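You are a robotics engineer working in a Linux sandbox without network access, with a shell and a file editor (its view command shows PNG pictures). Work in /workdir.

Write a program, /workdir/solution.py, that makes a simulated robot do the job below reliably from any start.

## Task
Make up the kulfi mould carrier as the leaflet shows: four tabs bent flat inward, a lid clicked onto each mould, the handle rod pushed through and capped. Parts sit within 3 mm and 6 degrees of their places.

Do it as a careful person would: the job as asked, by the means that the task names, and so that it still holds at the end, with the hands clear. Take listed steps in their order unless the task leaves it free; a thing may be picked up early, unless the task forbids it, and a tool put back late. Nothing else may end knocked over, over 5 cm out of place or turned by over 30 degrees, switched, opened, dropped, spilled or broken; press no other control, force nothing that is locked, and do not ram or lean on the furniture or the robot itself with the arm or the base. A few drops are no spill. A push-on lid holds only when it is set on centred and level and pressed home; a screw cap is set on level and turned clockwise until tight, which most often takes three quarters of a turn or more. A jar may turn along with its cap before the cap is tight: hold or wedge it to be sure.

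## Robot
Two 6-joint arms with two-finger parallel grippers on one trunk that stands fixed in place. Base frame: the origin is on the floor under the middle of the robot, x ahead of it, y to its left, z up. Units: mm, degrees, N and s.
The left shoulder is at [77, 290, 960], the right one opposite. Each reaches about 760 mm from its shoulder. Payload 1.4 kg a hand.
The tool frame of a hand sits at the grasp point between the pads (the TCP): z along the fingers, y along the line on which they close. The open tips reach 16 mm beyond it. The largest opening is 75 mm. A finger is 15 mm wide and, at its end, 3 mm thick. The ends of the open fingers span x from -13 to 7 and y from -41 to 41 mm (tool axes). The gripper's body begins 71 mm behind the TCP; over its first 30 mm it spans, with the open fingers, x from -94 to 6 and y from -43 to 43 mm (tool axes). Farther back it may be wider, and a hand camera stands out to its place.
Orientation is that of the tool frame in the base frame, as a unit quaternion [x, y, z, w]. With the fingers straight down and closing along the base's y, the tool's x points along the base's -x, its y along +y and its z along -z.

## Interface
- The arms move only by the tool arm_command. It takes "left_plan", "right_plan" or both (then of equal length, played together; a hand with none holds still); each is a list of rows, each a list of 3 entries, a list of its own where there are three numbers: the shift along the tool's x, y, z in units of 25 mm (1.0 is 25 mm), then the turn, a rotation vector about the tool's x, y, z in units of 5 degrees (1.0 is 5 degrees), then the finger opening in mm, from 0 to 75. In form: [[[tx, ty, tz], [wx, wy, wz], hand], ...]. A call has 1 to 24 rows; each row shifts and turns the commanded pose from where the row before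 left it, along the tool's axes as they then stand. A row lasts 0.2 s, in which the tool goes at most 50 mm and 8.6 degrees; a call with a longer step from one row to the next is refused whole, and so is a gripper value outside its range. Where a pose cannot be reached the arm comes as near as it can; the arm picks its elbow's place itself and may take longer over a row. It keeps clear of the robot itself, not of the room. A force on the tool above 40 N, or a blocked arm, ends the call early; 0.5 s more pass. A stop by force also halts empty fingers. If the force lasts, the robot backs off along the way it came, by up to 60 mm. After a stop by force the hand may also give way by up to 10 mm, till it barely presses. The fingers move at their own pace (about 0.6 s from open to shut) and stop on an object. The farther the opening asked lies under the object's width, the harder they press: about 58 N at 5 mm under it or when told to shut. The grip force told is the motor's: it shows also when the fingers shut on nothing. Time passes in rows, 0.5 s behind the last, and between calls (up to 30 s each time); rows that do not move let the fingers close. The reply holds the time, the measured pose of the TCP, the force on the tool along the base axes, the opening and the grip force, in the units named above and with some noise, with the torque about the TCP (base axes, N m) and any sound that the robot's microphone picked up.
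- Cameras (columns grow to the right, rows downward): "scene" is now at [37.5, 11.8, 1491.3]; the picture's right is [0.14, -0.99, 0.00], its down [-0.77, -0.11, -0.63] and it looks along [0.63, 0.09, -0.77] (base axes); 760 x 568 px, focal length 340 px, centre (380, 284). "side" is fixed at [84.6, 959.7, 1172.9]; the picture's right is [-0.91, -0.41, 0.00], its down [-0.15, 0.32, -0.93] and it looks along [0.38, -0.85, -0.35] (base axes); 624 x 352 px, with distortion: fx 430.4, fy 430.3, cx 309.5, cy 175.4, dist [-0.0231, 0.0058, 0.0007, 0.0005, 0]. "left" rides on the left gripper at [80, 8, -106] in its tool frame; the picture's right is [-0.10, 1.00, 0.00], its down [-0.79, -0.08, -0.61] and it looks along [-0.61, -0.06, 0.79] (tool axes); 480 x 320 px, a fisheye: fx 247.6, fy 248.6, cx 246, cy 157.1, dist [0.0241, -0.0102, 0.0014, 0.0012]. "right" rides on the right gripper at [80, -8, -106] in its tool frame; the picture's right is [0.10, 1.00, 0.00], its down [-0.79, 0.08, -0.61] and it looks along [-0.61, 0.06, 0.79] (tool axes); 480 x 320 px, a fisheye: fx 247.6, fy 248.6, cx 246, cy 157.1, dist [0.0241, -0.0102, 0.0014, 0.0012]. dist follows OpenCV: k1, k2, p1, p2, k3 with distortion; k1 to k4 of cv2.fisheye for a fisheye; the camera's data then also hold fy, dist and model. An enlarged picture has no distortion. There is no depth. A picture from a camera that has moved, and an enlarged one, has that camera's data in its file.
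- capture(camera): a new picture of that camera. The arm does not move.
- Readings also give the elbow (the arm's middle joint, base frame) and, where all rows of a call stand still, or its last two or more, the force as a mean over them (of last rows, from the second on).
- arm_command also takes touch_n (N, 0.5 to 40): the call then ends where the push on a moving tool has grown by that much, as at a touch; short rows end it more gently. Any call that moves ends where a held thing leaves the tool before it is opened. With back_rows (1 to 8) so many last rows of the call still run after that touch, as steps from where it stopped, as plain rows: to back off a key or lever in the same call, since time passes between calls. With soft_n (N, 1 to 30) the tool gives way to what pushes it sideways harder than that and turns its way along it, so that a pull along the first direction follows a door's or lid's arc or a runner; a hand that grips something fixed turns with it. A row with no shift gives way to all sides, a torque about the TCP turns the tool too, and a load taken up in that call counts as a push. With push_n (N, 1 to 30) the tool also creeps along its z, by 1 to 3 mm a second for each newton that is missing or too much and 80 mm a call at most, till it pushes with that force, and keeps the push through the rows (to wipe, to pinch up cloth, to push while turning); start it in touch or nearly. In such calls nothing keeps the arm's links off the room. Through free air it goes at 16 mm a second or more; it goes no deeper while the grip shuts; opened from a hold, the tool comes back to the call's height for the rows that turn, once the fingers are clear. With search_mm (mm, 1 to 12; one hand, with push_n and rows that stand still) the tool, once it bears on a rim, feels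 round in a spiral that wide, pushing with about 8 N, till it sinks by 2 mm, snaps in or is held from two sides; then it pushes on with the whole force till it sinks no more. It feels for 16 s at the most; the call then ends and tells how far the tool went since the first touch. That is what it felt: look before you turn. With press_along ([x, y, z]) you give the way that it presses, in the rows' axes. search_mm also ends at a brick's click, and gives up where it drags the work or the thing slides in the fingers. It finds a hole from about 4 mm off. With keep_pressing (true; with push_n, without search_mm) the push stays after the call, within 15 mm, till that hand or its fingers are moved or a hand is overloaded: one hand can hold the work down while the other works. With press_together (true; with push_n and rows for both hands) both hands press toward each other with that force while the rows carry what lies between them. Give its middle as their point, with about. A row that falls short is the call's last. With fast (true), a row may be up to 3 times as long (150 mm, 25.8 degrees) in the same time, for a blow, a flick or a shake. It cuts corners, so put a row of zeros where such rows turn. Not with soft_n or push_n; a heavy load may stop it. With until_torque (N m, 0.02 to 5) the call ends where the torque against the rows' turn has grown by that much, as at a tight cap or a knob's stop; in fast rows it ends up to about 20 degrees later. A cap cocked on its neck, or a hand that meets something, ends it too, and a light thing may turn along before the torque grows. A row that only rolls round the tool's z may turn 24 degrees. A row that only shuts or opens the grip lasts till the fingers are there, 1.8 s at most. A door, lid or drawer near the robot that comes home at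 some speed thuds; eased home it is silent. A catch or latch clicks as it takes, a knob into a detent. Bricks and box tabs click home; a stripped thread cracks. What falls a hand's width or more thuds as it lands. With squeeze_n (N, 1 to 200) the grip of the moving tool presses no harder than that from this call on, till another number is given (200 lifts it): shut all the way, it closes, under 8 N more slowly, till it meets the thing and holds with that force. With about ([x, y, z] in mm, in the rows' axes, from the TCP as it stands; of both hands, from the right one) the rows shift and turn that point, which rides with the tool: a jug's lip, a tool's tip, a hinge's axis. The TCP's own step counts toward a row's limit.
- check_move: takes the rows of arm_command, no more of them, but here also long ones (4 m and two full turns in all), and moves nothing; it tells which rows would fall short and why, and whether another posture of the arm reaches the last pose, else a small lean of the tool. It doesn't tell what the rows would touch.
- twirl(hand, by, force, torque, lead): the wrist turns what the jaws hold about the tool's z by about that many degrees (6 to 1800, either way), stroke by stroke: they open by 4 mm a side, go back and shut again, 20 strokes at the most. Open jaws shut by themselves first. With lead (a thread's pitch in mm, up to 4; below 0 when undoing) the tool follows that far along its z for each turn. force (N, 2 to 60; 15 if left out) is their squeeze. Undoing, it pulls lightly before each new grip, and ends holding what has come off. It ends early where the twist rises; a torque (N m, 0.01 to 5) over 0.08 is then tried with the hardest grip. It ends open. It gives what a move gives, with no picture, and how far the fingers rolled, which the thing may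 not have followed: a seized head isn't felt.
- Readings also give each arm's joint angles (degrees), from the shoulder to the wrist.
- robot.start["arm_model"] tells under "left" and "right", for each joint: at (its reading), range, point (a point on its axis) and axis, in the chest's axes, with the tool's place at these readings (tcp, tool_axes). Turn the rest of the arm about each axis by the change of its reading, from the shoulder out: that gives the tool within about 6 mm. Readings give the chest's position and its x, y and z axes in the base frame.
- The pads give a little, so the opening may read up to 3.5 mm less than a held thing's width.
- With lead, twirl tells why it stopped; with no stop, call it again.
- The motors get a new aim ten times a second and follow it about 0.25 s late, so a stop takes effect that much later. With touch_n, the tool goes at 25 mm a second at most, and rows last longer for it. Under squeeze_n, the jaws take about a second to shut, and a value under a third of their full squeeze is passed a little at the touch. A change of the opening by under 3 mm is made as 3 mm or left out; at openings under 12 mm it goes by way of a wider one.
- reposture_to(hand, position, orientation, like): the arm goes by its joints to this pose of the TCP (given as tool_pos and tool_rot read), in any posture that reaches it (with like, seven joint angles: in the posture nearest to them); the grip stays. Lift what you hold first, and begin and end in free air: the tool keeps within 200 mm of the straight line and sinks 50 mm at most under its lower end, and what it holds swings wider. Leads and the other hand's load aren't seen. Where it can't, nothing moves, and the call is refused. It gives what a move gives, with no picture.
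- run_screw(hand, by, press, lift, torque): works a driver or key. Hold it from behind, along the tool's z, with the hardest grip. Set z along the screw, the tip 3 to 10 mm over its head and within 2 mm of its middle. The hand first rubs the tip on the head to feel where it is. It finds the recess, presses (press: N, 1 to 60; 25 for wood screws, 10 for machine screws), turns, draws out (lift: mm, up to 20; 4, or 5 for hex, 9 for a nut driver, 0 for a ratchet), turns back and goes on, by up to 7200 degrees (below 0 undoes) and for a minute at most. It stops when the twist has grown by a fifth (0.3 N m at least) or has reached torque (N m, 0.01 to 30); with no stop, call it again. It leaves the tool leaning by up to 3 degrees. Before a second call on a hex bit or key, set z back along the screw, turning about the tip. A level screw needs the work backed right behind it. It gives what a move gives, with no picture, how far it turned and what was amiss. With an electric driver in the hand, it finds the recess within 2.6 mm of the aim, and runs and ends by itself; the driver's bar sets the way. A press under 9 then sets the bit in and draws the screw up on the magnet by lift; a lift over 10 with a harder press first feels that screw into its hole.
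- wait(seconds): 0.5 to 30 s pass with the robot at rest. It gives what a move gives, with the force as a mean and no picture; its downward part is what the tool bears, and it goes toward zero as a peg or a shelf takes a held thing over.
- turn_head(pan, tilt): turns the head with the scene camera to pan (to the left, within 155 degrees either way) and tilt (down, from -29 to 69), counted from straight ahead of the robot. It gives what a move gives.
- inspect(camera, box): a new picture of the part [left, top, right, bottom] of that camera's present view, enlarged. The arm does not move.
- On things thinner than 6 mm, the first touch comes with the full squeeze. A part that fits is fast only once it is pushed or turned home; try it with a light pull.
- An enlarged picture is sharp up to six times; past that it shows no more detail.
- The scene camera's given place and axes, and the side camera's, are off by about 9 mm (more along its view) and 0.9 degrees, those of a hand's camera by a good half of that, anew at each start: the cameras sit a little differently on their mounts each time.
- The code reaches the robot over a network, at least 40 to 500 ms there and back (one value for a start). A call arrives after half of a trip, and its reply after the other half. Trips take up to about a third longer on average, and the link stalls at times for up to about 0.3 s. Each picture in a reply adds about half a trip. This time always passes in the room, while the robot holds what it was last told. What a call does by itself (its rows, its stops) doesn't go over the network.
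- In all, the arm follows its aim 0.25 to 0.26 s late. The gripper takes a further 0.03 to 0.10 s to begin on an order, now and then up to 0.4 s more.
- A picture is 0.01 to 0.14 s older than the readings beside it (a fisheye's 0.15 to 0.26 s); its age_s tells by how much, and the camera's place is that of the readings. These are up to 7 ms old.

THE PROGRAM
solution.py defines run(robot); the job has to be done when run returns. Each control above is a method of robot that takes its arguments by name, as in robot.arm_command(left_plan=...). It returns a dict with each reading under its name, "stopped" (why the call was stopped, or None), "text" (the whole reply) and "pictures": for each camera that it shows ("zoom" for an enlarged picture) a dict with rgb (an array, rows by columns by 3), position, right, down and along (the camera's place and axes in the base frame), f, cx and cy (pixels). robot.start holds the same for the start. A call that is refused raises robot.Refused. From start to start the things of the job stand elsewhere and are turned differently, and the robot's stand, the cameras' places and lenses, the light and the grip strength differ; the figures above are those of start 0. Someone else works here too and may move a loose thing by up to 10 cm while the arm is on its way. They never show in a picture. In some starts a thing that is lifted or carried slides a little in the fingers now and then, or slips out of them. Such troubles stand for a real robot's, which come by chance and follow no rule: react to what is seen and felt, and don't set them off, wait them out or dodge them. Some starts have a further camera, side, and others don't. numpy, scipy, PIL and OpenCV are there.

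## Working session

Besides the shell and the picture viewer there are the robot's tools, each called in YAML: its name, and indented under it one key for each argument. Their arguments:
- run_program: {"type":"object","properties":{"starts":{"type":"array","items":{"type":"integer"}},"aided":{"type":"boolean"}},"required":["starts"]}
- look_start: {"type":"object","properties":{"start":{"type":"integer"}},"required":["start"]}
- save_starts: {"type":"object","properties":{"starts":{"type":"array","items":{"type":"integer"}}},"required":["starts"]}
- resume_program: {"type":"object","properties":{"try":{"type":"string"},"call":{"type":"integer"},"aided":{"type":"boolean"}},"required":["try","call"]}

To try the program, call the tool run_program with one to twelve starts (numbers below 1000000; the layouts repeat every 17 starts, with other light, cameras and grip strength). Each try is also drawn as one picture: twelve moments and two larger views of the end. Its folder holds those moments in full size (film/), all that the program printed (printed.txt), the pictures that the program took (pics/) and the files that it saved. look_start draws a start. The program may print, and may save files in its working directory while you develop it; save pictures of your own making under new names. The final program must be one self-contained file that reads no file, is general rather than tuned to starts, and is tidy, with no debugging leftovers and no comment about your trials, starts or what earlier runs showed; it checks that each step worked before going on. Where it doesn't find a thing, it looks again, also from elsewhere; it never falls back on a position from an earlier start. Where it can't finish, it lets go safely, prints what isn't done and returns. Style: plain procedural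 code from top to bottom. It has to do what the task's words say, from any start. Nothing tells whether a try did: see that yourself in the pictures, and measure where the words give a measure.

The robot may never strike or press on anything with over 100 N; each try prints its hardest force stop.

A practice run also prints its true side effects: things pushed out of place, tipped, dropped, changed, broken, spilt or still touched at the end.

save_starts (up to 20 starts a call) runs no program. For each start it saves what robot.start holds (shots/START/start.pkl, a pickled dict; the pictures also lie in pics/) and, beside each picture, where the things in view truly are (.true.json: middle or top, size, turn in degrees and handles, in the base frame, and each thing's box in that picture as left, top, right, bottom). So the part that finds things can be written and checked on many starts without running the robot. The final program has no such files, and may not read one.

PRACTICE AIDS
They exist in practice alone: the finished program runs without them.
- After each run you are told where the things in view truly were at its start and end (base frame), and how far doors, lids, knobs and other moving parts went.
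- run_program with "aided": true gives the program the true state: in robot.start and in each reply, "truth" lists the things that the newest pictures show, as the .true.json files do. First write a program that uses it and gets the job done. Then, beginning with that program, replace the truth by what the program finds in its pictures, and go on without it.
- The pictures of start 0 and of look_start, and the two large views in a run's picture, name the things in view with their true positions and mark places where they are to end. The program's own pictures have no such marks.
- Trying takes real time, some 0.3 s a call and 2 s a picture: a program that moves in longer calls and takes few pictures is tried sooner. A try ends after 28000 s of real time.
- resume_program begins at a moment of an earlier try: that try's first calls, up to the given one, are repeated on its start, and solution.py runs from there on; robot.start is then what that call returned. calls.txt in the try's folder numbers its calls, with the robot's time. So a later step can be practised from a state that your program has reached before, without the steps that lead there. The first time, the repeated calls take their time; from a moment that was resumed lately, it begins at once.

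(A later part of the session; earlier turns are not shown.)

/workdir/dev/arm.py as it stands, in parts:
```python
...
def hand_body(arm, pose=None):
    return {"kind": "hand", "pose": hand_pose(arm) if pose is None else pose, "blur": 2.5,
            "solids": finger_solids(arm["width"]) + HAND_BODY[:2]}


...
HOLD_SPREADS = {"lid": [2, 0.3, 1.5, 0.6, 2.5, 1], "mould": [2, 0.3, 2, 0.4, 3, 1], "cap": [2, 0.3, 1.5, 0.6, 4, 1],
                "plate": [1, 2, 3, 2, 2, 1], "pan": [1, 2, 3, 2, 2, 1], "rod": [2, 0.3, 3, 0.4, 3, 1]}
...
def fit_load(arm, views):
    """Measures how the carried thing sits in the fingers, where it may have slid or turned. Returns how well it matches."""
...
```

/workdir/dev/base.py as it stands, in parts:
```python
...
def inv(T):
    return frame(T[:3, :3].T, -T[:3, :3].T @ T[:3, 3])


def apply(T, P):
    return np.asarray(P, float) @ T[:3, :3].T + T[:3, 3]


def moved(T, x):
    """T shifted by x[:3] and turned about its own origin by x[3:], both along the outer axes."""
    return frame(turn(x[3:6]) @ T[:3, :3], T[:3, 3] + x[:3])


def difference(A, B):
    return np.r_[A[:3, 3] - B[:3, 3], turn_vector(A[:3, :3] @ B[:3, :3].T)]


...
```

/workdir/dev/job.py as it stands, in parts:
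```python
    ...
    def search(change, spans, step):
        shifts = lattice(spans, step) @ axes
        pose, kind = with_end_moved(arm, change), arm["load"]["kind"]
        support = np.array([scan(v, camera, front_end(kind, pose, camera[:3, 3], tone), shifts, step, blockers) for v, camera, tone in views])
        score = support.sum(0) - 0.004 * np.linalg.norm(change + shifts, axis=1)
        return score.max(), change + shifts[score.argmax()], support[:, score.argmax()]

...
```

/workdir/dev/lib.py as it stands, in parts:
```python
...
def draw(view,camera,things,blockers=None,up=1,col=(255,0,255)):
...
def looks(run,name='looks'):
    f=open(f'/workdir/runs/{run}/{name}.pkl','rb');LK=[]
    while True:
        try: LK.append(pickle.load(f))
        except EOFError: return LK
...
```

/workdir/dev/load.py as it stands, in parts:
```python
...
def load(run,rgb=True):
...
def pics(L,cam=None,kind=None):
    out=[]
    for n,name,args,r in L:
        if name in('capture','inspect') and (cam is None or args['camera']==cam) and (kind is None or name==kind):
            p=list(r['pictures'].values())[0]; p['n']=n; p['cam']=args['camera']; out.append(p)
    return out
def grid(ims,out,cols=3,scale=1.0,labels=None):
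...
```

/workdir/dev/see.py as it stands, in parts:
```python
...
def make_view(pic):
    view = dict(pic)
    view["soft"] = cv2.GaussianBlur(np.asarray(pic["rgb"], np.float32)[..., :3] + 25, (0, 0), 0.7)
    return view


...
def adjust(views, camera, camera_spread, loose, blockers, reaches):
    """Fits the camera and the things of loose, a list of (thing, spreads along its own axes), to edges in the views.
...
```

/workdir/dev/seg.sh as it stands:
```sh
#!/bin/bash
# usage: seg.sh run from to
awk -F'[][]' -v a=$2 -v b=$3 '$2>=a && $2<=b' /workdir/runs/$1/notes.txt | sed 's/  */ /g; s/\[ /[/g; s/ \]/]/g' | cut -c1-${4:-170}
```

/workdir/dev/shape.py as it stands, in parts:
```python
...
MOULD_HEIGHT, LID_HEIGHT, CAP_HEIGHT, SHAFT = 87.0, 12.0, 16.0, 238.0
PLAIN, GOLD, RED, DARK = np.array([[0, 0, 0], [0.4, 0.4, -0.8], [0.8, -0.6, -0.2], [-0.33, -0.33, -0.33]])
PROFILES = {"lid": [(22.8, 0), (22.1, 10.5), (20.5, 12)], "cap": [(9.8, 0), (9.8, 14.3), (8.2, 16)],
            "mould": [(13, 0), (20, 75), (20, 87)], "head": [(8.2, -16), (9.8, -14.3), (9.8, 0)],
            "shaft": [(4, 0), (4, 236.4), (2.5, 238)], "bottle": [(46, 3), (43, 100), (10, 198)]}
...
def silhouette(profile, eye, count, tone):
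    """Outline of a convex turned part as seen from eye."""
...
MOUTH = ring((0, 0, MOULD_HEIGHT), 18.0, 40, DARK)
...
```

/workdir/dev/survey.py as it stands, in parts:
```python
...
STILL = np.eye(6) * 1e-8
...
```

View /workdir/dev/a.png

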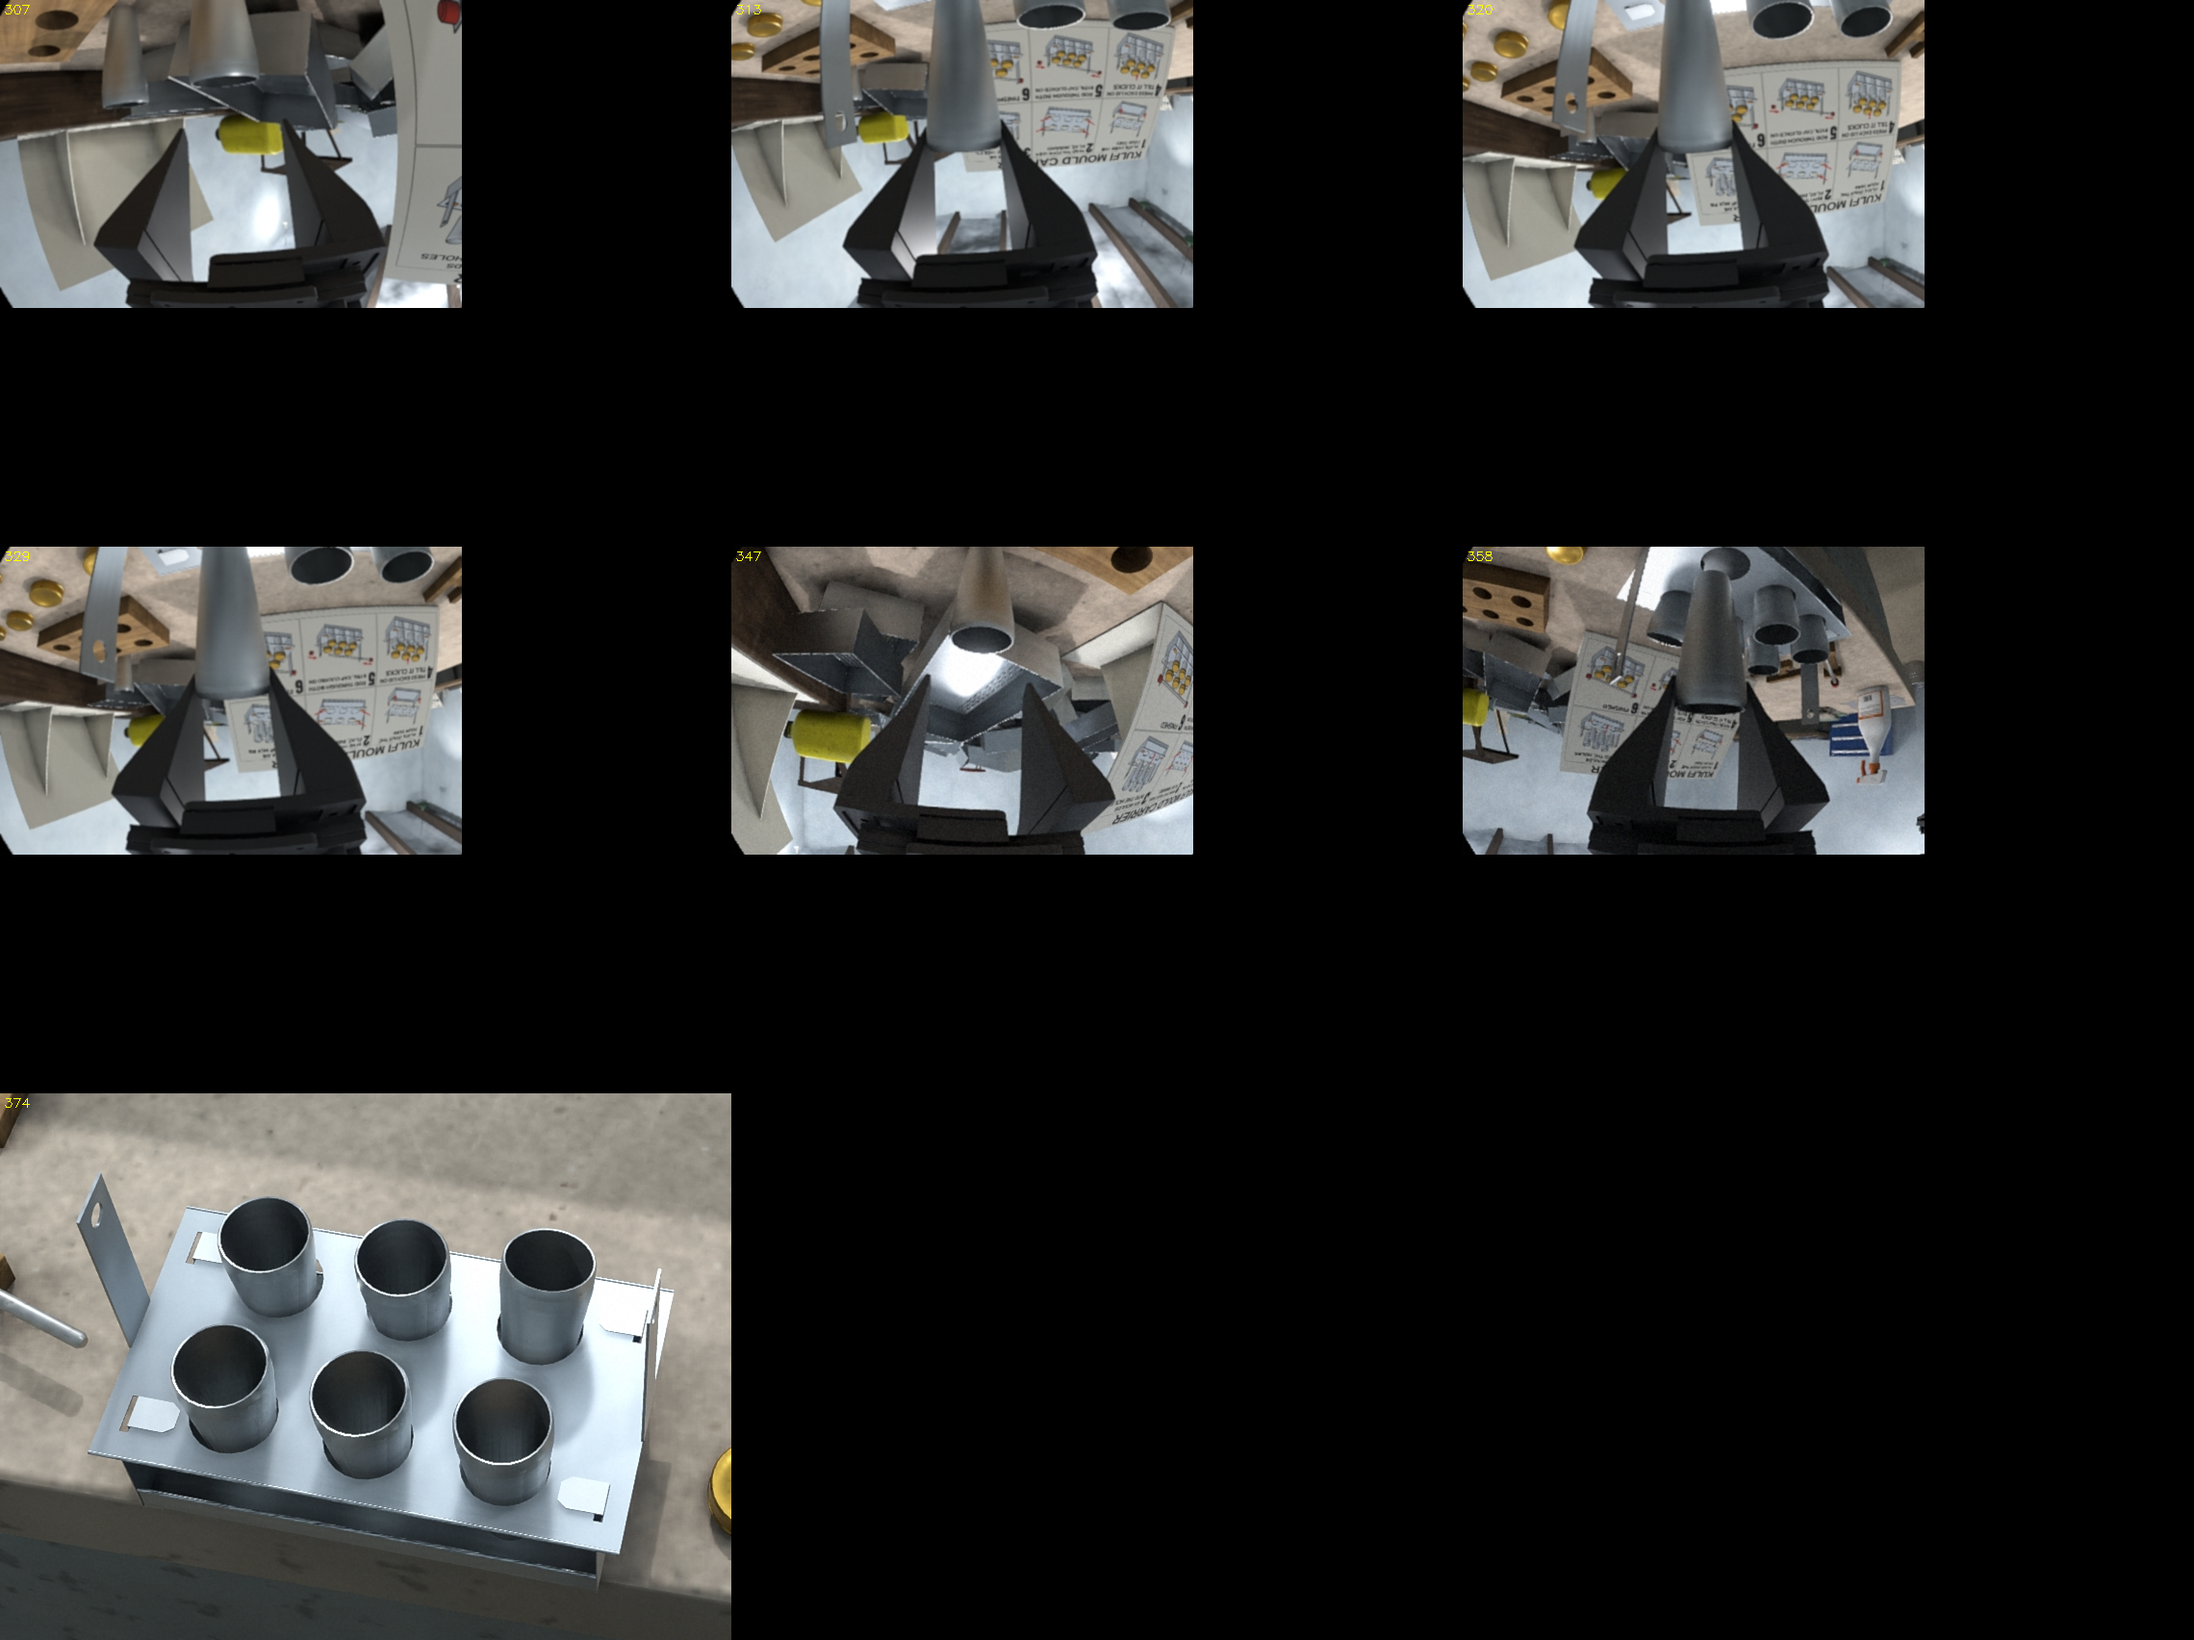

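```bash
cd /workdir/dev; cat plan.py
```

```text
# ---------------------------------------------------------------- keeping clear of things

def skin(pieces, spacing):
    """Points over the faces of convex pieces, each with the room it stands for."""
    points = []
    for piece in pieces:
        hull = ConvexHull(piece["corners"])
        dense = [hull.points[hull.vertices]]
        for a, b, c in hull.points[hull.simplices]:
            n = int(2 * max(np.linalg.norm(b - a), np.linalg.norm(c - a), np.linalg.norm(c - b)) / spacing) + 1
            dense.append([a + (b - a) * i / n + (c - a) * j / n for i in range(n + 1) for j in range(n + 1 - i)])
        dense = np.vstack(dense)
        points.append(dense[np.unique(np.round(dense / spacing), axis=0, return_index=True)[1]])
    points = np.vstack(points)
    return np.c_[points, np.full(len(points), max(0.0, 0.4 * spacing - 1.6))]


FINGER_SKIN = np.vstack([skin(finger_solids(0)[2:3], 4), skin(finger_solids(0)[3:], 10)])
BODY_SKIN = skin(HAND_BODY, 16)
SKINS = {kind: skin(SOLIDS[kind], 14 if kind in ("plate", "pan") else 7) for kind in ("lid", "cap", "mould", "rod", "plate", "pan")}


def hand_skin(width):
    finger = FINGER_SKIN + [0, width / 2, 0, 0]
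    return np.vstack([finger, finger * [1, -1, 1, 1], BODY_SKIN])


def placed(T, points):
    return np.c_[apply(T, points[:, :3]), points[:, 3]]


def link_balls(side, q):
    F = link_frames(side, q)
    joints = np.array([F[2][:3, 3], apply(F[2], (-60, 0, 60)), F[3][:3, 3], F[4][:3, 3]])
    links = [[*(a + t * (b - a)), r] for a, b, r in zip(joints, joints[1:], (45, 45, 39)) for t in (0.25, 0.5, 0.75, 1)]
    return np.array(links + [[*apply(F[3], p), 35] for p in ((-35, 0, 74), (-62, 0, 74), (-55, 0, 35))])


def solids_of(things, without=()):
    """The convex pieces of things, as (faces, centre, radius)."""
    return [(p["faces"] @ inv(t["pose"]), apply(t["pose"], p["centre"]), p["radius"])
            for t in things if all(t is not x for x in without) for p in t.get("solids") or SOLIDS[t["kind"]]]


def other_arm(w, arm):
    return w["arms"]["left" if arm["side"] == "right" else "right"]


def obstacles(w, arm, without=()):
    """All that an arm has to keep clear of, the other arm as it now stands included."""
    other = other_arm(w, arm)
    links = [box(*np.add.outer(b[:3], (-b[3], b[3]))) for b in link_balls(other["side"], other["q"])[1::2]]
    parts = [{"pose": hand_pose(other), "solids": finger_solids(other["width"]) + HAND_BODY}, {"pose": np.eye(4), "solids": links}]
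    return solids_of(w["things"] + parts + ([carried_thing(other)] if other["load"] else []), without)


def room_for(field, points, most=30.0):
    """The least distance from points (x, y, z, radius) to the solids, up to most."""
    low, high = (points[:, :3] - points[:, 3:]).min(0), (points[:, :3] + points[:, 3:]).max(0)
    for faces, centre, radius in field:
        if np.linalg.norm(centre - np.clip(centre, low, high)) - radius < most:
            near = points[np.linalg.norm(points[:, :3] - centre, axis=1) - points[:, 3] - radius < most]
            if len(near):
                most = min(most, ((near[:, :3] @ faces[:, :3].T + faces[:, 3]).max(1) - near[:, 3]).min())
    return most


def reach_of(arm, pose):
    return np.linalg.norm(pose[:2, 3] - [60, 300 * SIDES[arm["side"]]])


def joints_to(arm, T, margin=1.0):
    """The motors' angles that put the hand at T, or None where it is out of reach."""
    q = joints_for(arm["side"], inv(arm["fix"] @ base_of(arm, arm["errors"])) @ T)
    if q is None:
        return None
    q = q - arm["errors"][6:12]
    return q if (q > LOW + margin).all() and (q < HIGH - margin).all() and q[2] > 23 + margin else None


def hand_room(arm, field, T, points, most=30.0):
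    q = joints_to(arm, T)
    if q is None:
        return -99.0
    P = np.vstack([placed(T, points), link_balls(arm["side"], q)])
    over_table = P[:, 2] - P[:, 3] - TABLE + np.r_[np.where(points[:, 2] < -25, 0, 8), np.zeros(15)]
    return min(room_for(field, P, most), over_table.min())


def moving_skin(arm):
    points = hand_skin(arm["width"])
    return np.vstack([points, placed(arm["hold"], SKINS[arm["load"]["kind"]])]) if arm["load"] else points


# ---------------------------------------------------------------- moving

STIFFNESS = np.array([80.0, 80, 80, 10, 10, 10])


class Trouble(Exception):
    pass


def note_reading(w, reply):
    for side, arm in w["arms"].items():
        arm["read"], arm["width"] = read_pose(reply, side), reply[side + "_width"]
        arm["force"] = np.array(reply[side + "_force"], float)
        note_joints(arm, joints_for(side, arm["read"]))
    w["heard"] += str(reply.get("heard", ""))


def cut_to_rows(moves):
    """The same moves, pairs of an arm and its poses, with more poses wherever a step is too long for a row."""
    steps = [list(zip([arm["aim"]] + poses, poses)) for arm, poses in moves]
    counts = np.max([[int(max(np.array(gap(a, b)) / (46, 8))) + 1 for a, b in some] for some in steps], axis=0)
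    return [(arm, [blend(a, b, (k + 1) / n) for (a, b), n in zip(some, counts) for k in range(n)]) for (arm, _), some in zip(moves, steps)]


def plans_for(moves):
    plans = {}
    for arm, poses in moves:
        steps = [inv(a) @ b for a, b in zip([arm["aim"]] + poses, poses)]
        plans[arm["side"] + "_plan"] = [[list(D[:3, 3] / 25), list(turn_vector(D[:3, :3]) / 5), float(arm["grip"])] for D in steps]
    return plans


def in_reach(w, moves):
    return "short" not in w["robot"].check_move(**plans_for([(arm, poses[:24]) for arm, poses in cut_to_rows(moves)]))["text"]


def regain_aim(w, arm):
    """Sets the command to where the hand is, after rows that fell short have left it unknown."""
    arm["aim"] = arm["read"]
    note_reading(w, w["robot"].reposture_to(hand=arm["side"], position=list(arm["read"][:3, 3]), like=list(np.insert(arm["q"], 2, 0)),
                                            orientation=list(Rotation.from_matrix(arm["read"][:3, :3]).as_quat())))


def send(w, moves):
    """Takes the commands through moves, a row for each pose. Returns why they stopped, if they did."""
    moves = cut_to_rows(moves)
    for k in range(0, len(moves[0][1]), 24):
        part = [(arm, poses[k:k + 24]) for arm, poses in moves]
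        reply = w["robot"].arm_command(**plans_for(part))
        for arm, poses in part:
            if len(poses) > 2 and not reply["stopped"]:
                note_joints(arm, joints_for(arm["side"], moved(poses[-3], difference(arm["read"], arm["aim"]))))
            arm["aim"] = poses[-1]
        note_reading(w, reply)
        for arm, _ in moves:
            if reply["stopped"]:
                arm["aim"] = arm["read"]
            elif arm["side"] + " hand out of reach" in reply["text"]:
                regain_aim(w, arm)
        if reply["stopped"] or "out of reach" in reply["text"]:
            return reply["stopped"] or "out of reach"
    return None


def still_held(arm):
    load = arm["load"]
    return load is not None and abs(arm["width"] - HANDLING[load["kind"]][0] + 1) < 4.5 and load.get("in sight", True)


def play(w, arm, poses):
    stopped = send(w, [(arm, poses)])
    if arm["load"] and not still_held(arm):
        raise Trouble("the %s has slipped out of the fingers" % arm["load"]["kind"])
    if stopped:
        raise Trouble("the %s arm was stopped: %s" % (arm["side"], stopped))


def motors_for(arm, T):
    q = joints_to(arm, T, -1.5)
    if q is None:
        raise Trouble("a pose is out of the %s arm's reach" % arm["side"])
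    return q + arm["errors"][18:] * np.clip(arm["lag"] + (q - arm["q"] + arm["errors"][18:] * arm["lag"]) / 0.1, -1, 1)


def eased(count):
    t = np.arange(1, count + 1) / count
    return 0.4 * t + 0.6 * t * t * (3 - 2 * t)


def glide(w, arm, T, step=10.0):
    """Moves the hand through free air in a straight line to T."""
    end = moved(arm["aim"], difference(link_frames(arm["side"], motors_for(arm, T))[-1], arm["read"]))
    far, wide = gap(arm["aim"], end)
    count = int(max(far / step, wide / (0.25 * step))) + 1
    play(w, arm, [blend(arm["aim"], end, t) for t in eased(count)] + [end])


def note_hang(arm):
    q = joints_for(arm["side"], arm["aim"])
    arm["hang"] = np.zeros(6) if q is None else q - arm["q"]


def working_point(arm):
    """The point in the hand's frame that has to be in the right place: the fingertips, or the front end of the load."""
    return apply(arm["hold"], (0, 0, SHAFT if arm["load"]["kind"] == "rod" else 0)) if arm["load"] else np.array([0, 0, 10.0])


def way_to(arm, T):
    return apply(T, working_point(arm)) - apply(hand_pose(arm), working_point(arm))


def arrive(w, arm, T, across=0.7, along=1.5, step=10.0, back=UP):
    """Glides to T and takes up what the soft joints leave. Backs off if something is in the way."""
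    before, sag, leeway = arm["aim"], difference(arm["aim"], arm["read"])[:3], 8.0
    for attempt in range(9):
        way, ease = way_to(arm, T), 1 + max(0, attempt - 2) / 5
        askew = gap(T, hand_pose(arm))[1] > ease * max(0.6, across / 2)
        if np.linalg.norm(np.cross(way, back)) < ease * across and abs(way @ back) < ease * along and not askew:
            break
        glide(w, arm, T if not attempt else blend(hand_pose(arm), T, 0.8) if askew else shifted(hand_pose(arm), 0.75 * way), step)
        push = difference(arm["aim"], arm["read"])[:3] - sag
        if np.linalg.norm(push) > 15 and push @ (arm["aim"] - before)[:3, 3] > 0:
            leeway = 3.0
            break
    if np.linalg.norm(way_to(arm, T)) > leeway + along:
        bear(w, arm, [before], 10.0)
        raise Trouble("something is in the way of the %s hand" % arm["side"])
    note_hang(arm)


def short_of(arm, T, back=UP):
    return -way_to(arm, T) @ back


def enter(w, arm, T, stops, back=UP):
    """Takes the hand toward T in short steps, to each of stops mm short of it. Returns whether it got through."""
    arrive(w, arm, shifted(T, stops[0] * back), 0.7, 2.5, 6.0, back)
    slack = (arm["aim"] - arm["read"])[:3, 3] @ back
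    for stop in stops[1:]:
        glide(w, arm, shifted(T, stop * back), 3.0)
        if short_of(arm, T, back) > stop + 4 and slack - (arm["aim"] - arm["read"])[:3, 3] @ back > 9:
            return False
    return short_of(arm, T, back) < stops[-2]


def wound_up(arm, T, force=(0, 0, 0), point=None):
    """The command that holds the hand at T while it pushes with force at point."""
    q = joints_to(arm, T, -1.5)
    if q is None:
        raise Trouble("a pose is out of the %s arm's reach" % arm["side"])
    here = link_frames(arm["side"], q)[-1]
    spot = apply(inv(T), T[:3, 3] if point is None else point)
    slopes = np.array([apply(link_frames(arm["side"], q + 0.01 * e)[-1], spot) - apply(here, spot) for e in np.eye(6)]) / np.radians(0.01)
    return link_frames(arm["side"], q + arm["hang"] + np.degrees(slopes @ np.asarray(force, float) / 1000 / STIFFNESS))[-1]


def bear(w, arm, aims, step=5.0):
    """Takes the command through aims, wherever the hand itself is held up."""
    poses = [arm["aim"]]
    for end in aims:
        far, wide = gap(poses[-1], end)
        count = int(max(far / step, wide / (0.4 * step))) + 1
        poses += [blend(poses[-1], end, (k + 1) / count) for k in range(count)]
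    play(w, arm, poses[1:] + poses[-1:])


def feel_round(w, arm, T, point, back):
    """Bears lightly on the rim that holds the hand up short of T, and feels round in a spiral for the way in."""
    rest, u = shifted(T, (short_of(arm, T, back) - 2) * back), unit(np.cross(back, T[:3, 1]))
    turns = [(1.5 + k / 5, 0.75 * k) for k in range(19)] + [(0, 0)]
    play(w, arm, [wound_up(arm, shifted(rest, r * (np.cos(a) * u + np.sin(a) * np.cross(back, u))), -1.5 * back, point) for r, a in turns])


def bear_in(w, arm, T, point, back, within):
    """Bears the load lightly toward T, feeling for the way if it is held up. Returns whether it came within so many mm."""
    bear(w, arm, [wound_up(arm, T, -2.5 * back, point)])
    log("bear in", way_to(arm, T))
    if short_of(arm, T, back) > within:
        feel_round(w, arm, T, point, back)
        bear(w, arm, [wound_up(arm, T, -2.5 * back, point)])
        log("felt round", way_to(arm, T))
    return short_of(arm, T, back) <= within


def pulse(w, pushes):
    """Presses and eases off again, for each of pushes: (arm, T, force, point). Returns whether something snapped in."""
    shares = [0.15, 0.28, 0.41, 0.54, 0.66, 0.77, 0.86, 0.94, 1, 1, 1, 1, 1, 0.87, 0.74, 0.61, 0.48, 0.35, 0.22, 0.12, 0.08, 0.08]
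    for part in (1, 0.88, 0.76, 0.64, 0.52):
        moves = [(arm, [wound_up(arm, T, part * share * force, point) for share in shares]) for arm, T, force, point in pushes]
        if in_reach(w, moves):
            log("pulse", part)
            send(w, moves)
            break
    return "snap" in w["heard"] or "click" in w["heard"]


def relax(w, arm):
    """Takes the push off, and leaves the hand where it is."""
    bear(w, arm, [wound_up(arm, hand_pose(arm))], 12.0)


def grip(w, arm, width):
    arm["grip"] = width
    send(w, [(arm, [arm["aim"]] * 2)])


def raised(arm, T, top, radius):
    """Joint angles for T lifted to top, and drawn in to within radius of the shoulder or as far as its reach asks."""
    inward = np.r_[np.array([60, 300 * SIDES[arm["side"]]]) - T[:2, 3], 0]
    for pull in np.arange(0, 200, 15) + max(0, np.linalg.norm(inward) - radius):
        q = joints_to(arm, shifted(T, max(0, top - T[2, 3]) * UP + pull * unit(inward)), 3.0)
        if q is not None:
            return q
    return None


def joint_path(arm, corners):
    path = []
    for a, b in zip(corners, corners[1:]):
        poses = [link_frames(arm["side"], a + t * (b - a))[-1] for t in np.linspace(0, 1, 9)]
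        far, wide = np.max([gap(p, q) for p, q in zip(poses, poses[1:])], axis=0) * 8
        path += [a + t * (b - a) for t in eased(int(max(far / 31, wide / 6.2, 1.0)) + 1)]
    return path


def shortest_way(arm, corners, spare):
    """The quickest chain of corners from the first to the second along which spare, of joint angles, stays high enough."""
    poses = [link_frames(arm["side"], q)[-1] for q in corners]
    costs, known = np.array([[3 + max(np.array(gap(a, b)) / (31, 6.2)) for a in poses] for b in poses]), {}

    def leg(a, b):
        if (a, b) not in known:
            known[a, b] = np.inf
            for q in joint_path(arm, [corners[a], (corners[a] + corners[b]) / 2, corners[b]]):
                known[a, b] = min(known[a, b], spare(q)) if known[a, b] > -10 else known[a, b]
        return known[a, b]

    for least in (0, -5, -10):
        cost = costs * [k < 2 or spare(q) > least for k, q in enumerate(corners)]
        while True:
            before, chain = dijkstra(cost, indices=0, return_predecessors=True)[1], [1]
            while chain[0] > 0:
                chain.insert(0, before[chain[0]])
            if chain[0] < 0:
                break
            blocked = next(((a, b) for a, b in zip(chain, chain[1:]) if leg(a, b) < least), None)
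            if blocked is None:
                return [corners[k] for k in chain]
            cost[blocked] = 0
    raise Trouble("there is no free way for the %s arm" % arm["side"])


def travel(w, arm, T, width=None):
    """Takes the hand through free air to T, over or round whatever stands in the way."""
    start = hand_pose(arm)
    arm["fix"], arm["hover"] = np.eye(4), None
    goal, field = joints_to(arm, T, -1.0), obstacles(w, arm)
    if goal is None:
        raise Trouble("a pose is out of the %s arm's reach" % arm["side"])
    if width is not None and width != arm["grip"]:
        grip(w, arm, width)
    points, base = moving_skin(arm), base_of(arm, arm["errors"])

    def room(q):
        P = np.vstack([placed(base @ link_frames(arm["side"], q + arm["errors"][6:12])[-1], points), link_balls(arm["side"], q)])
        return min(room_for(field, P, 20.0), P[:, 2].min() - TABLE)

    first = joints_for(arm["side"], arm["aim"])
    first = arm["q"] if first is None else first
    ends = [(link_frames(arm["side"], q)[-1], room(q)) for q in (first, goal)]

    def spare(q):
        P = link_frames(arm["side"], q)[-1]
        return room(q) - min([18.0] + [r - 2 + 0.2 * gap(P, E)[0] for E, r in ends])

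    lifts = [(900, 800), (935, 800), (970, 800)] + [(z, r) for z in (1010, 1060) for r in (800, 520, 400)]
    corners = [raised(arm, P, top, radius) for P in (start, T) for top, radius in lifts if top > P[2, 3] + 10 or reach_of(arm, P) > radius]
    corners += [np.r_[a[0], *fold, b[4:]] for a in (first, goal) for b in (first, goal) for fold in ((0, 92, 72), (15, 70, 70))]
    path = joint_path(arm, shortest_way(arm, [first, goal] + [q for q in corners if q is not None], spare))
    play(w, arm, [link_frames(arm["side"], q)[-1] for q in path])
    note_hang(arm)
    arm["hover"] = T


def park(w, arm):
    s = SIDES[arm["side"]]
    T = frame(hand_axes(60 * s, 12), (200, 540 * s, 1010))
    if gap(T, hand_pose(arm))[0] > 40:
        travel(w, arm, T)
```

```bash
cd /workdir/dev; grep -h "load mould" ../runs/033_*/notes.txt ../runs/028_*/notes.txt | sed 's/[][]/ /g' | awk '{m=$4; a=$9<0?-$9:$9; t=sqrt($5*$5+$7*$7); if (a>2.5||m<0.72||t>5) print $0}' | sed 's/  */ /g' | head -40; grep -c "load mould" ../runs/033_*/notes.txt | tr '\n' ' '; echo; grep -h "seat mould" ../runs/033_*/notes.txt | sed 's/[][]/ /g' | awk '{printf "%.0f\n", sqrt($6*$6+$7*$7)}' | sort -n | uniq -c; ./seg.sh 033_start64 488 513 200
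```

```text
 321 load mould 0.65 0.87 0.09 1.25 -0.14 1.58 0.02 
 375 load mould 0.74 1.92 0.37 -0.17 0. -2.61 0. 
 279 load mould 0.67 1.2 0.08 0.16 -0.19 0.14 0. 
 326 load mould 0.68 0.05 0.29 0.86 -0.48 0.67 0.06 
 262 load mould 0.59 -0.65 -0.1 1.93 0.11 -1.11 0.02 
 286 load mould 0.71 1.99 0.43 -0.32 -0.32 2.2 0.07 
 307 load mould 0.62 -2.64 0.02 1.56 0.11 1.47 -0.02 
 251 load mould 0.88 0.43 -0.12 -1.48 -0. -2.84 -0. 
 348 load mould 0.66 -2.18 0.2 1.68 -0.15 0.29 -0. 
 365 load mould 0.60 -0.58 -0.21 1.36 -0.13 1.84 0.03 
 322 load mould 0.87 -4.42 0.36 0.53 0.36 3.57 -0.16 
 398 load mould 0.87 6.28 -0.12 0.53 0.01 -5.84 -0.02 
 423 load mould 0.69 -1.07 -0.33 0.55 0.16 1.7 -0.03 
 313 load mould 0.61 12.93 0.4 3.02 -0.49 -16.3 -0.31 
 320 load mould 0.65 -2.57 0.09 0.73 -0.23 0.46 0.01 
 329 load mould 0.71 -1.6 0.05 0.02 -0.1 0.52 0.01 
 288 load mould 0.69 0.65 0.23 0.09 -0.2 0.79 0.02 
 313 load mould 0.78 8.32 -0.24 1.86 0.25 -9.33 0.03 
 334 load mould 0.67 1.97 -0.03 0.87 0.07 1.39 -0.01 
 386 load mould 0.59 -1.56 0.12 1.48 -0.01 1.08 0. 
 352 load mould 0.66 -0.29 0.12 0.65 -0.06 1.46 0.01 
 340 load mould 0.90 3.26 -0.32 -7.37 -0.2 -1.26 -0.02 
 318 load mould 0.64 0.64 0.41 0.88 -0.05 0.28 0. 
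 367 load mould 0.64 -0.74 -0.08 0.65 -0.07 1.1 0.01 
 267 load mould 0.71 2.37 0.18 0.49 -0.13 1.89 0.02 
 292 load mould 0.65 -0.6 -0.16 2.07 0.09 -0.39 0. 
 309 load mould 0.71 1.93 0.04 0.49 0.03 0.53 -0. 
 353 load mould 0.68 0.51 -0.09 0.88 -0.12 0.93 0.01 
 367 load mould 0.63 0.3 0.1 0.77 -0.09 0.45 0. 
 372 load mould 0.64 1.88 0.14 1.96 -0.07 -2.42 -0.02 
 347 load mould 0.55 -2.36 0.4 0.89 -0.58 2.02 0.13 
 339 load mould 0.87 3.5 0.15 -1.1 -0.13 -2.79 -0.05 
 359 load mould 0.70 0.34 0.05 0.04 -0.16 2.47 0.04 
 346 load mould 0.90 1.87 -0.01 -5.47 0.01 -1.98 0. 
 345 load mould 0.72 5.85 0.44 1.44 -0.07 -8.47 -0. 
 339 load mould 0.69 0.96 0. 0.82 -0.09 -0.06 -0. 
../runs/033_start51/notes.txt:6 ../runs/033_start52/notes.txt:7 ../runs/033_start53/notes.txt:6 ../runs/033_start54/notes.txt:9 ../runs/033_start55/notes.txt:6 ../runs/033_start56/notes.txt:7 ../runs/033_start57/notes.txt:8 ../runs/033_start58/notes.txt:6 ../runs/033_start59/notes.txt:7 ../runs/033_start61/notes.txt:8 ../runs/033_start64/notes.txt:8 ../runs/033_start65/notes.txt:7 
     23 0
    115 1
     40 2
     15 3
[491] bear in [-3.71 -4.73 -7.06]
[493] felt round [-3.51 -5.26 -7.03]
[495] load lid 0.93 [-0.64 -0.04 0.72 -0.02 -0.1 -0.]
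[495] look r 0.69/142 [0.27 -0.65 -0.27 0.01 -0.07 -0.06] | plate 0.91/111 [1.12 1.05 0.08 -0.02 0. -0.12]
[502] bear in [-0.55 -1.19 -0.18]
[503] pulse 1
[504] TEXT heard: snap
[504] lid pressed True [0.65 -0.32 -0.6 -0.16 0.3 -0.07]
[506] TROUBLE a pose is out of the right arm's reach ['wrapped', 'press_lids', 'press_lid', 'let_go', 'glide', 'motors_for']
[513] head | plate 0.90/221 [0.26 -1.77 -0.11 -0.03 0.01 0.29]
[513] seat lid True 1.00/54 [0.56 -0.8 -0.01]
[513] seat lid True 0.98/54 [-0.93 -0.8 -0.]
[513] seat lid True 0.98/54 [-0.51 -1.17 -0.01]
[513] seat lid True 0.98/51 [1.53 -0.49 -0.01]
[513] seat mould False 0.82/40 [0.05 2.59 0.]
[513] seat mould True 1.00/40 [0.98 -0.63 0.01]
[513] surveyed {'mould': 1}
```

```bash
cd /workdir/dev; grep -n -B6 -A12 "slipped" ../runs/033_start56/notes.txt | sed 's/  */ /g' | cut -c1-190; grep -l "slipped\|left the tool" ../runs/*/notes.txt; grep -h "seat lid" ../runs/033_*/notes.txt ../runs/028_*/notes.txt| sed 's/[][]/ /g' | awk '{printf "%.0f\n", sqrt($6*$6+$7*$7)}' | sort -n | uniq -c; grep -h TROUBLE ../runs/033_start5[1-689]/notes.txt ../runs/033_start6[15]/notes.txt | cut -c1-200
```

```text
29-[96] set down [ 1.06 1.72 0.01 0.25 -0.06 0.28]
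30-[99] TAKE left pan [457. 242. 760.] tilt 15 merit 6.1 [400. 140. 760.]
31-[102] look l 0.94/261 [ 0.31 -0.1 0.38 -0.06 -0.09 0. ] | pan 0.83/113 [-0.12 0.46 -0. 0. 0. -0.37]
32-[108] TEXT stopped in row 5 (left hand): the held thing left the tool; the commanded pose is now the measured one
33-[108] TROUBLE the left arm was stopped: stopped in row 5 (left hand): the held thing left the tool; the commanded pose is now the measured one ['wrapped', 'place_pan', 'set_down', 'travel
34-[111] load pan 0.31 [0. 0. 0. 0. 0. 0.]
35:[111] TROUBLE the pan has slipped out of the fingers ['free_hands', 'set_down', 'look']
36-[117] surveyed {}
37-[118] CHECKPOINT surveyagain 234.80_204.5_193.6
38-[118] TAKE left pan [408. 240. 760.] tilt 15 merit 6.1 [400. 140. 760.]
39-[122] look l 0.95/168 [ 0.3 -0.2 0.15 -0.04 -0.08 0.04] | pan 0.92/108 [ 0.22 0.19 -0. -0. 0. -0.27]
40-[131] load pan 0.94 [ 0.03 1.01 0.35 -0.19 -0.18 -0.74]
41-[131] look l 0.92/296 [-0.52 1.01 -1.19 0.08 0.11 0.05]
42-[134] set down [-1.01 1.28 0.64 0.32 -0.04 0.03]
43-[138] CHECKPOINT placepan 267.40_394.5_193.5
44-[138] TAKE left plate [545. 585. 779.] tilt 15 merit 7.1 [399. 141. 811.]
45-[141] look l 0.97/169 [-0.13 0.31 -0.59 -0.05 0.06 0.1 ] | plate 0.97/195 [ 0.09 2.09 1.18 0.03 0.12 -0.08]
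46-[147] head | pan 0.95/167 [-0.21 -0.26 0.01 0. -0. 0.11]
47-[149] load plate 0.92 [-0.34 1.47 0.4 0.16 -0.03 -0.48]
../runs/033_start56/notes.txt
     43 0
    351 1
    294 2
      1 4
[46] TROUBLE the lid is not where it was ['wrapped', 'place_pan', 'clear_away', 'take', 'take', 'hover_over']
[251] TROUBLE a pose is out of the right arm's reach ['wrapped', 'set_moulds', 'set_mould', 'enter', 'arrive', 'glide', 'motors_for']
[108] TROUBLE the left arm was stopped: stopped in row 5 (left hand): the held thing left the tool; the commanded pose is now the measured one ['wrapped', 'place_pan', 'set_down', 'travel', 'play']
[111] TROUBLE the pan has slipped out of the fingers ['free_hands', 'set_down', 'look']
```

```bash
cd /workdir/dev; cat ov.py; cat > t55.py <<'E'
from lib import *
import re,lib
def fit_hold2(arm, views, hold, reaches):
    kind, mount = arm["load"]["kind"], moved(arm["mount"], arm["errors"][12:18])
    thing = {"kind": kind, "pose": hold}
    if kind == "mould":
        eye = apply(inv(hold), mount[:3, 3])
        body = silhouette(PROFILES[kind], eye, 32, PLAIN)
        thing["outline"] = np.vstack([MOUTH, body[body[:, 2] < 74]]) if eye[2] > MOULD_HEIGHT + 12 else body
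    adjust(views, mount, STILL, [(thing, HOLD_SPREADS[kind])], [thing, dict(hand_body(arm, np.eye(4)), blur=1.2)], reaches)
    return thing
old=lib.fit_hold
ims=[]
for run in sorted(glob.glob('/workdir/runs/033_*')+glob.glob('/workdir/runs/028_*')):
    run=os.path.basename(run)
    notes=open(f'/workdir/runs/{run}/notes.txt').read().split('\n')
    D={};tilt=None
    for l in notes:
        m=re.search(r'TAKE \w+ mould.*tilt (\d+)',l)
        if m: tilt=int(m.group(1));first=True
        m=re.match(r'\[(\d+)\] load mould (\S+) \[(.*)\]',l)
        if m:
            if first: D[int(m.group(1))]=(tilt,float(m.group(2)),np.array(m.group(3).split(),float))
            first=False
    D={n:d for n,d in D.items() if d[0]>=48 or abs(d[2][4])>2.7}
    if not D: continue
    L=load(run,False);P={p['n']:p for p in pics(L)}
    for n,arm,things,focus in looks(run):
        if n in D and arm['load']:
            t,m,d=D[n];v=make_view(dict(P[n],rgb=np.array(Image.open(P[n]['file']).convert('RGB'))))
            before=arm['hold']@inv(moved(np.eye(4),d))
            a=dict(arm,hold=before);lib.fit_hold=fit_hold2
            mm=lib.fit_load(a,[v]);mount=moved(arm["mount"], arm["errors"][12:18])
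            print(run[4:],n,t,'eye %.0f'%apply(inv(before),mount[:3,3])[2],'%.2f'%m,d[[0,2,4]],'-> %.2f'%mm,difference(inv(before)@a['hold'],np.eye(4))[[0,2,4]])
            if abs(d[4])>5:
                th=fit_hold2(a,[v],a['hold'],[1])
                ims.append(draw(v,mount,[th],[th,dict(hand_body(arm,np.eye(4)),blur=1.2)],3)[0:620,500:1000])
grid(ims,'a.png',4,0.8)
E
python t55.py
```

```text
from lib import *
# usage: ov.py run cols up n n n ...  overlays of hand looks
run=sys.argv[1];L=load(run);P={p['n']:p for p in pics(L)};ims=[];up=float(sys.argv[3]);want=[int(a) for a in sys.argv[4:]]
for n,arm,things,focus in looks(run):
    if n not in want: continue
    v=make_view(P[n]);cam=arm['fix']@modelled_camera(arm,arm['errors'])
    T=[t for t in things if t['kind'] not in('leaflet','beam','stand','cradle') and 'seat' not in t]+([carried_thing(arm)] if arm['load'] else [])
    ims.append(draw(v,cam,T,things+[hand_body(arm)],up)[:int(230*up)])
grid(ims,'a.png',int(sys.argv[2]))
start20 271 48 eye 98 0.72 [ 1.41  1.45 -0.13] -> 0.69 [ 2.12 -0.48  1.47]
start20 318 55 eye 80 0.64 [0.64 0.88 0.28] -> 0.71 [0.81 0.45 1.53]
start22 347 55 eye 84 0.76 [-1.07  1.79  1.74] -> 0.78 [-0.97  2.14 -0.47]
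start22 367 55 eye 82 0.64 [-0.74  0.65  1.1 ] -> 0.76 [-0.52  0.42  1.45]
start24 180 48 eye 93 0.79 [ 1.68  1.16 -0.76] -> 0.82 [ 1.18  1.35 -0.2 ]
start24 267 55 eye 84 0.71 [2.37 0.49 1.89] -> 0.81 [2.37 0.72 0.49]
start24 292 55 eye 75 0.65 [-0.6   2.07 -0.39] -> 0.66 [-0.49  1.68  1.31]
start25 243 48 eye 98 0.79 [ 1.35 -0.03  0.39] -> 0.82 [ 1.37 -0.04  0.04]
start25 309 55 eye 77 0.71 [1.93 0.49 0.53] -> 0.84 [2.05 0.27 0.79]
start25 334 48 eye 100 0.73 [-0.23  0.55  0.77] -> 0.73 [-0.26  0.55  0.77]
start25 353 55 eye 82 0.68 [0.51 0.88 0.93] -> 0.86 [0.68 0.8  0.8 ]
start26 367 55 eye 76 0.63 [0.3  0.77 0.45] -> 0.80 [0.49 0.68 0.55]
start26 395 48 eye 95 0.73 [-1.63  0.7   0.  ] -> 0.72 [-0.69  0.38 -1.49]
start27 349 55 eye 81 0.75 [ 0.62 -0.04  0.63] -> 0.92 [ 0.87 -0.24  1.35]
start27 372 61 eye 67 0.64 [ 1.88  1.96 -2.42] -> 0.81 [ 1.2   1.35 -0.15]
start28 326 48 eye 102 0.74 [0.2  0.94 0.94] -> 0.74 [0.22 0.97 0.91]
start28 347 55 eye 84 0.55 [-2.36  0.89  2.02] -> 0.73 [-11.38   0.02   5.41]
start29 339 40 eye 118 0.87 [ 3.5  -1.1  -2.79] -> 0.88 [ 3.44 -1.11 -2.79]
start29 359 55 eye 86 0.70 [0.34 0.04 2.47] -> 0.83 [1.7  0.47 0.06]
start31 302 48 eye 97 0.76 [-0.81  0.48  0.01] -> 0.76 [-0.48  0.31 -0.73]
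start47 345 55 eye 81 0.72 [ 5.85  1.44 -8.47] -> 0.79 [2.84 1.09 1.03]
start50 339 55 eye 79 0.69 [ 0.96  0.82 -0.06] -> 0.76 [1.18 0.59 0.22]
start51 321 55 eye 79 0.65 [0.87 1.25 1.58] -> 0.82 [1.19 1.12 1.4 ]
start51 375 55 eye 87 0.74 [ 1.92 -0.17 -2.61] -> 0.80 [-0.28  0.2  -0.2 ]
start52 279 48 eye 96 0.67 [1.2  0.16 0.14] -> 0.67 [ 2.16 -0.34 -1.49]
start52 305 55 eye 77 0.73 [ 0.86  0.91 -0.38] -> 0.86 [0.8  0.53 1.41]
start52 326 55 eye 80 0.68 [0.05 0.86 0.67] -> 0.83 [0.31 0.65 1.11]
start53 232 48 eye 100 0.78 [-0.27  1.92  0.2 ] -> 0.78 [-0.32  2.03  0.17]
start53 262 61 eye 67 0.59 [-0.65  1.93 -1.11] -> 0.71 [-3.12  1.11  0.63]
start53 286 55 eye 84 0.71 [ 1.99 -0.32  2.2 ] -> 0.80 [ 1.32  0.33 -0.35]
start53 307 55 eye 83 0.62 [-2.64  1.56  1.47] -> 0.75 [-2.32  1.41  1.47]
start54 251 30 eye 136 0.88 [ 0.43 -1.48 -2.84] -> 0.87 [ 0.4  -1.44 -2.86]
start54 296 48 eye 93 0.76 [-2.26  0.86 -1.01] -> 0.85 [-1.8   0.69 -1.45]
start54 348 55 eye 75 0.66 [-2.18  1.68  0.29] -> 0.72 [-1.9   1.47  0.52]
start55 340 48 eye 103 0.88 [ 0.16 -0.62  1.06] -> 0.88 [ 0.13 -0.63  1.06]
start55 365 55 eye 86 0.60 [-0.58  1.36  1.84] -> 0.74 [-0.25  1.52  0.52]
start56 322 30 eye 133 0.87 [-4.42  0.53  3.57] -> 0.87 [-4.44  0.58  3.57]
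start56 398 55 eye 82 0.87 [ 6.28  0.53 -5.84] -> 0.91 [ 2.98  1.06 -3.38]
start56 423 55 eye 79 0.69 [-1.07  0.55  1.7 ] -> 0.80 [-0.67  0.47  1.17]
start57 313 61 eye 69 0.61 [ 12.93   3.02 -16.3 ] -> 0.68 [-13.82  -1.79   6.18]
start58 196 48 eye 94 0.83 [ 0.99  0.63 -0.14] -> 0.84 [0.22 0.93 0.97]
start58 288 55 eye 81 0.69 [0.65 0.09 0.79] -> 0.81 [ 0.07 -0.37  2.06]
start58 313 55 eye 79 0.78 [ 8.32  1.86 -9.33] -> 0.82 [-0.1   0.78  1.37]
start59 257 48 eye 100 0.86 [-0.27 -0.03  1.05] -> 0.86 [-0.64  0.07  1.02]
start59 334 55 eye 85 0.67 [1.97 0.87 1.39] -> 0.90 [ 2.13  1.29 -0.62]
start59 362 48 eye 100 0.78 [-1.02  1.44  0.74] -> 0.78 [-1.1   1.44  0.76]
start59 386 55 eye 85 0.59 [-1.56  1.48  1.08] -> 0.80 [-1.34  1.45  0.82]
start61 352 55 eye 85 0.66 [-0.29  0.65  1.46] -> 0.84 [-0.12  0.89  0.13]
start61 380 55 eye 83 0.80 [1.   1.01 1.15] -> 0.88 [1.19 0.91 1.  ]
start64 363 55 eye 79 0.72 [0.15 1.05 0.64] -> 0.84 [0.27 0.72 1.42]
start65 218 48 eye 96 0.75 [ 2.12 -0.29 -0.01] -> 0.73 [ 1.52 -0.15  0.68]
start65 318 55 eye 83 0.72 [-1.18 -1.28  1.87] -> 0.84 [-1.19 -0.85 -0.43]
```

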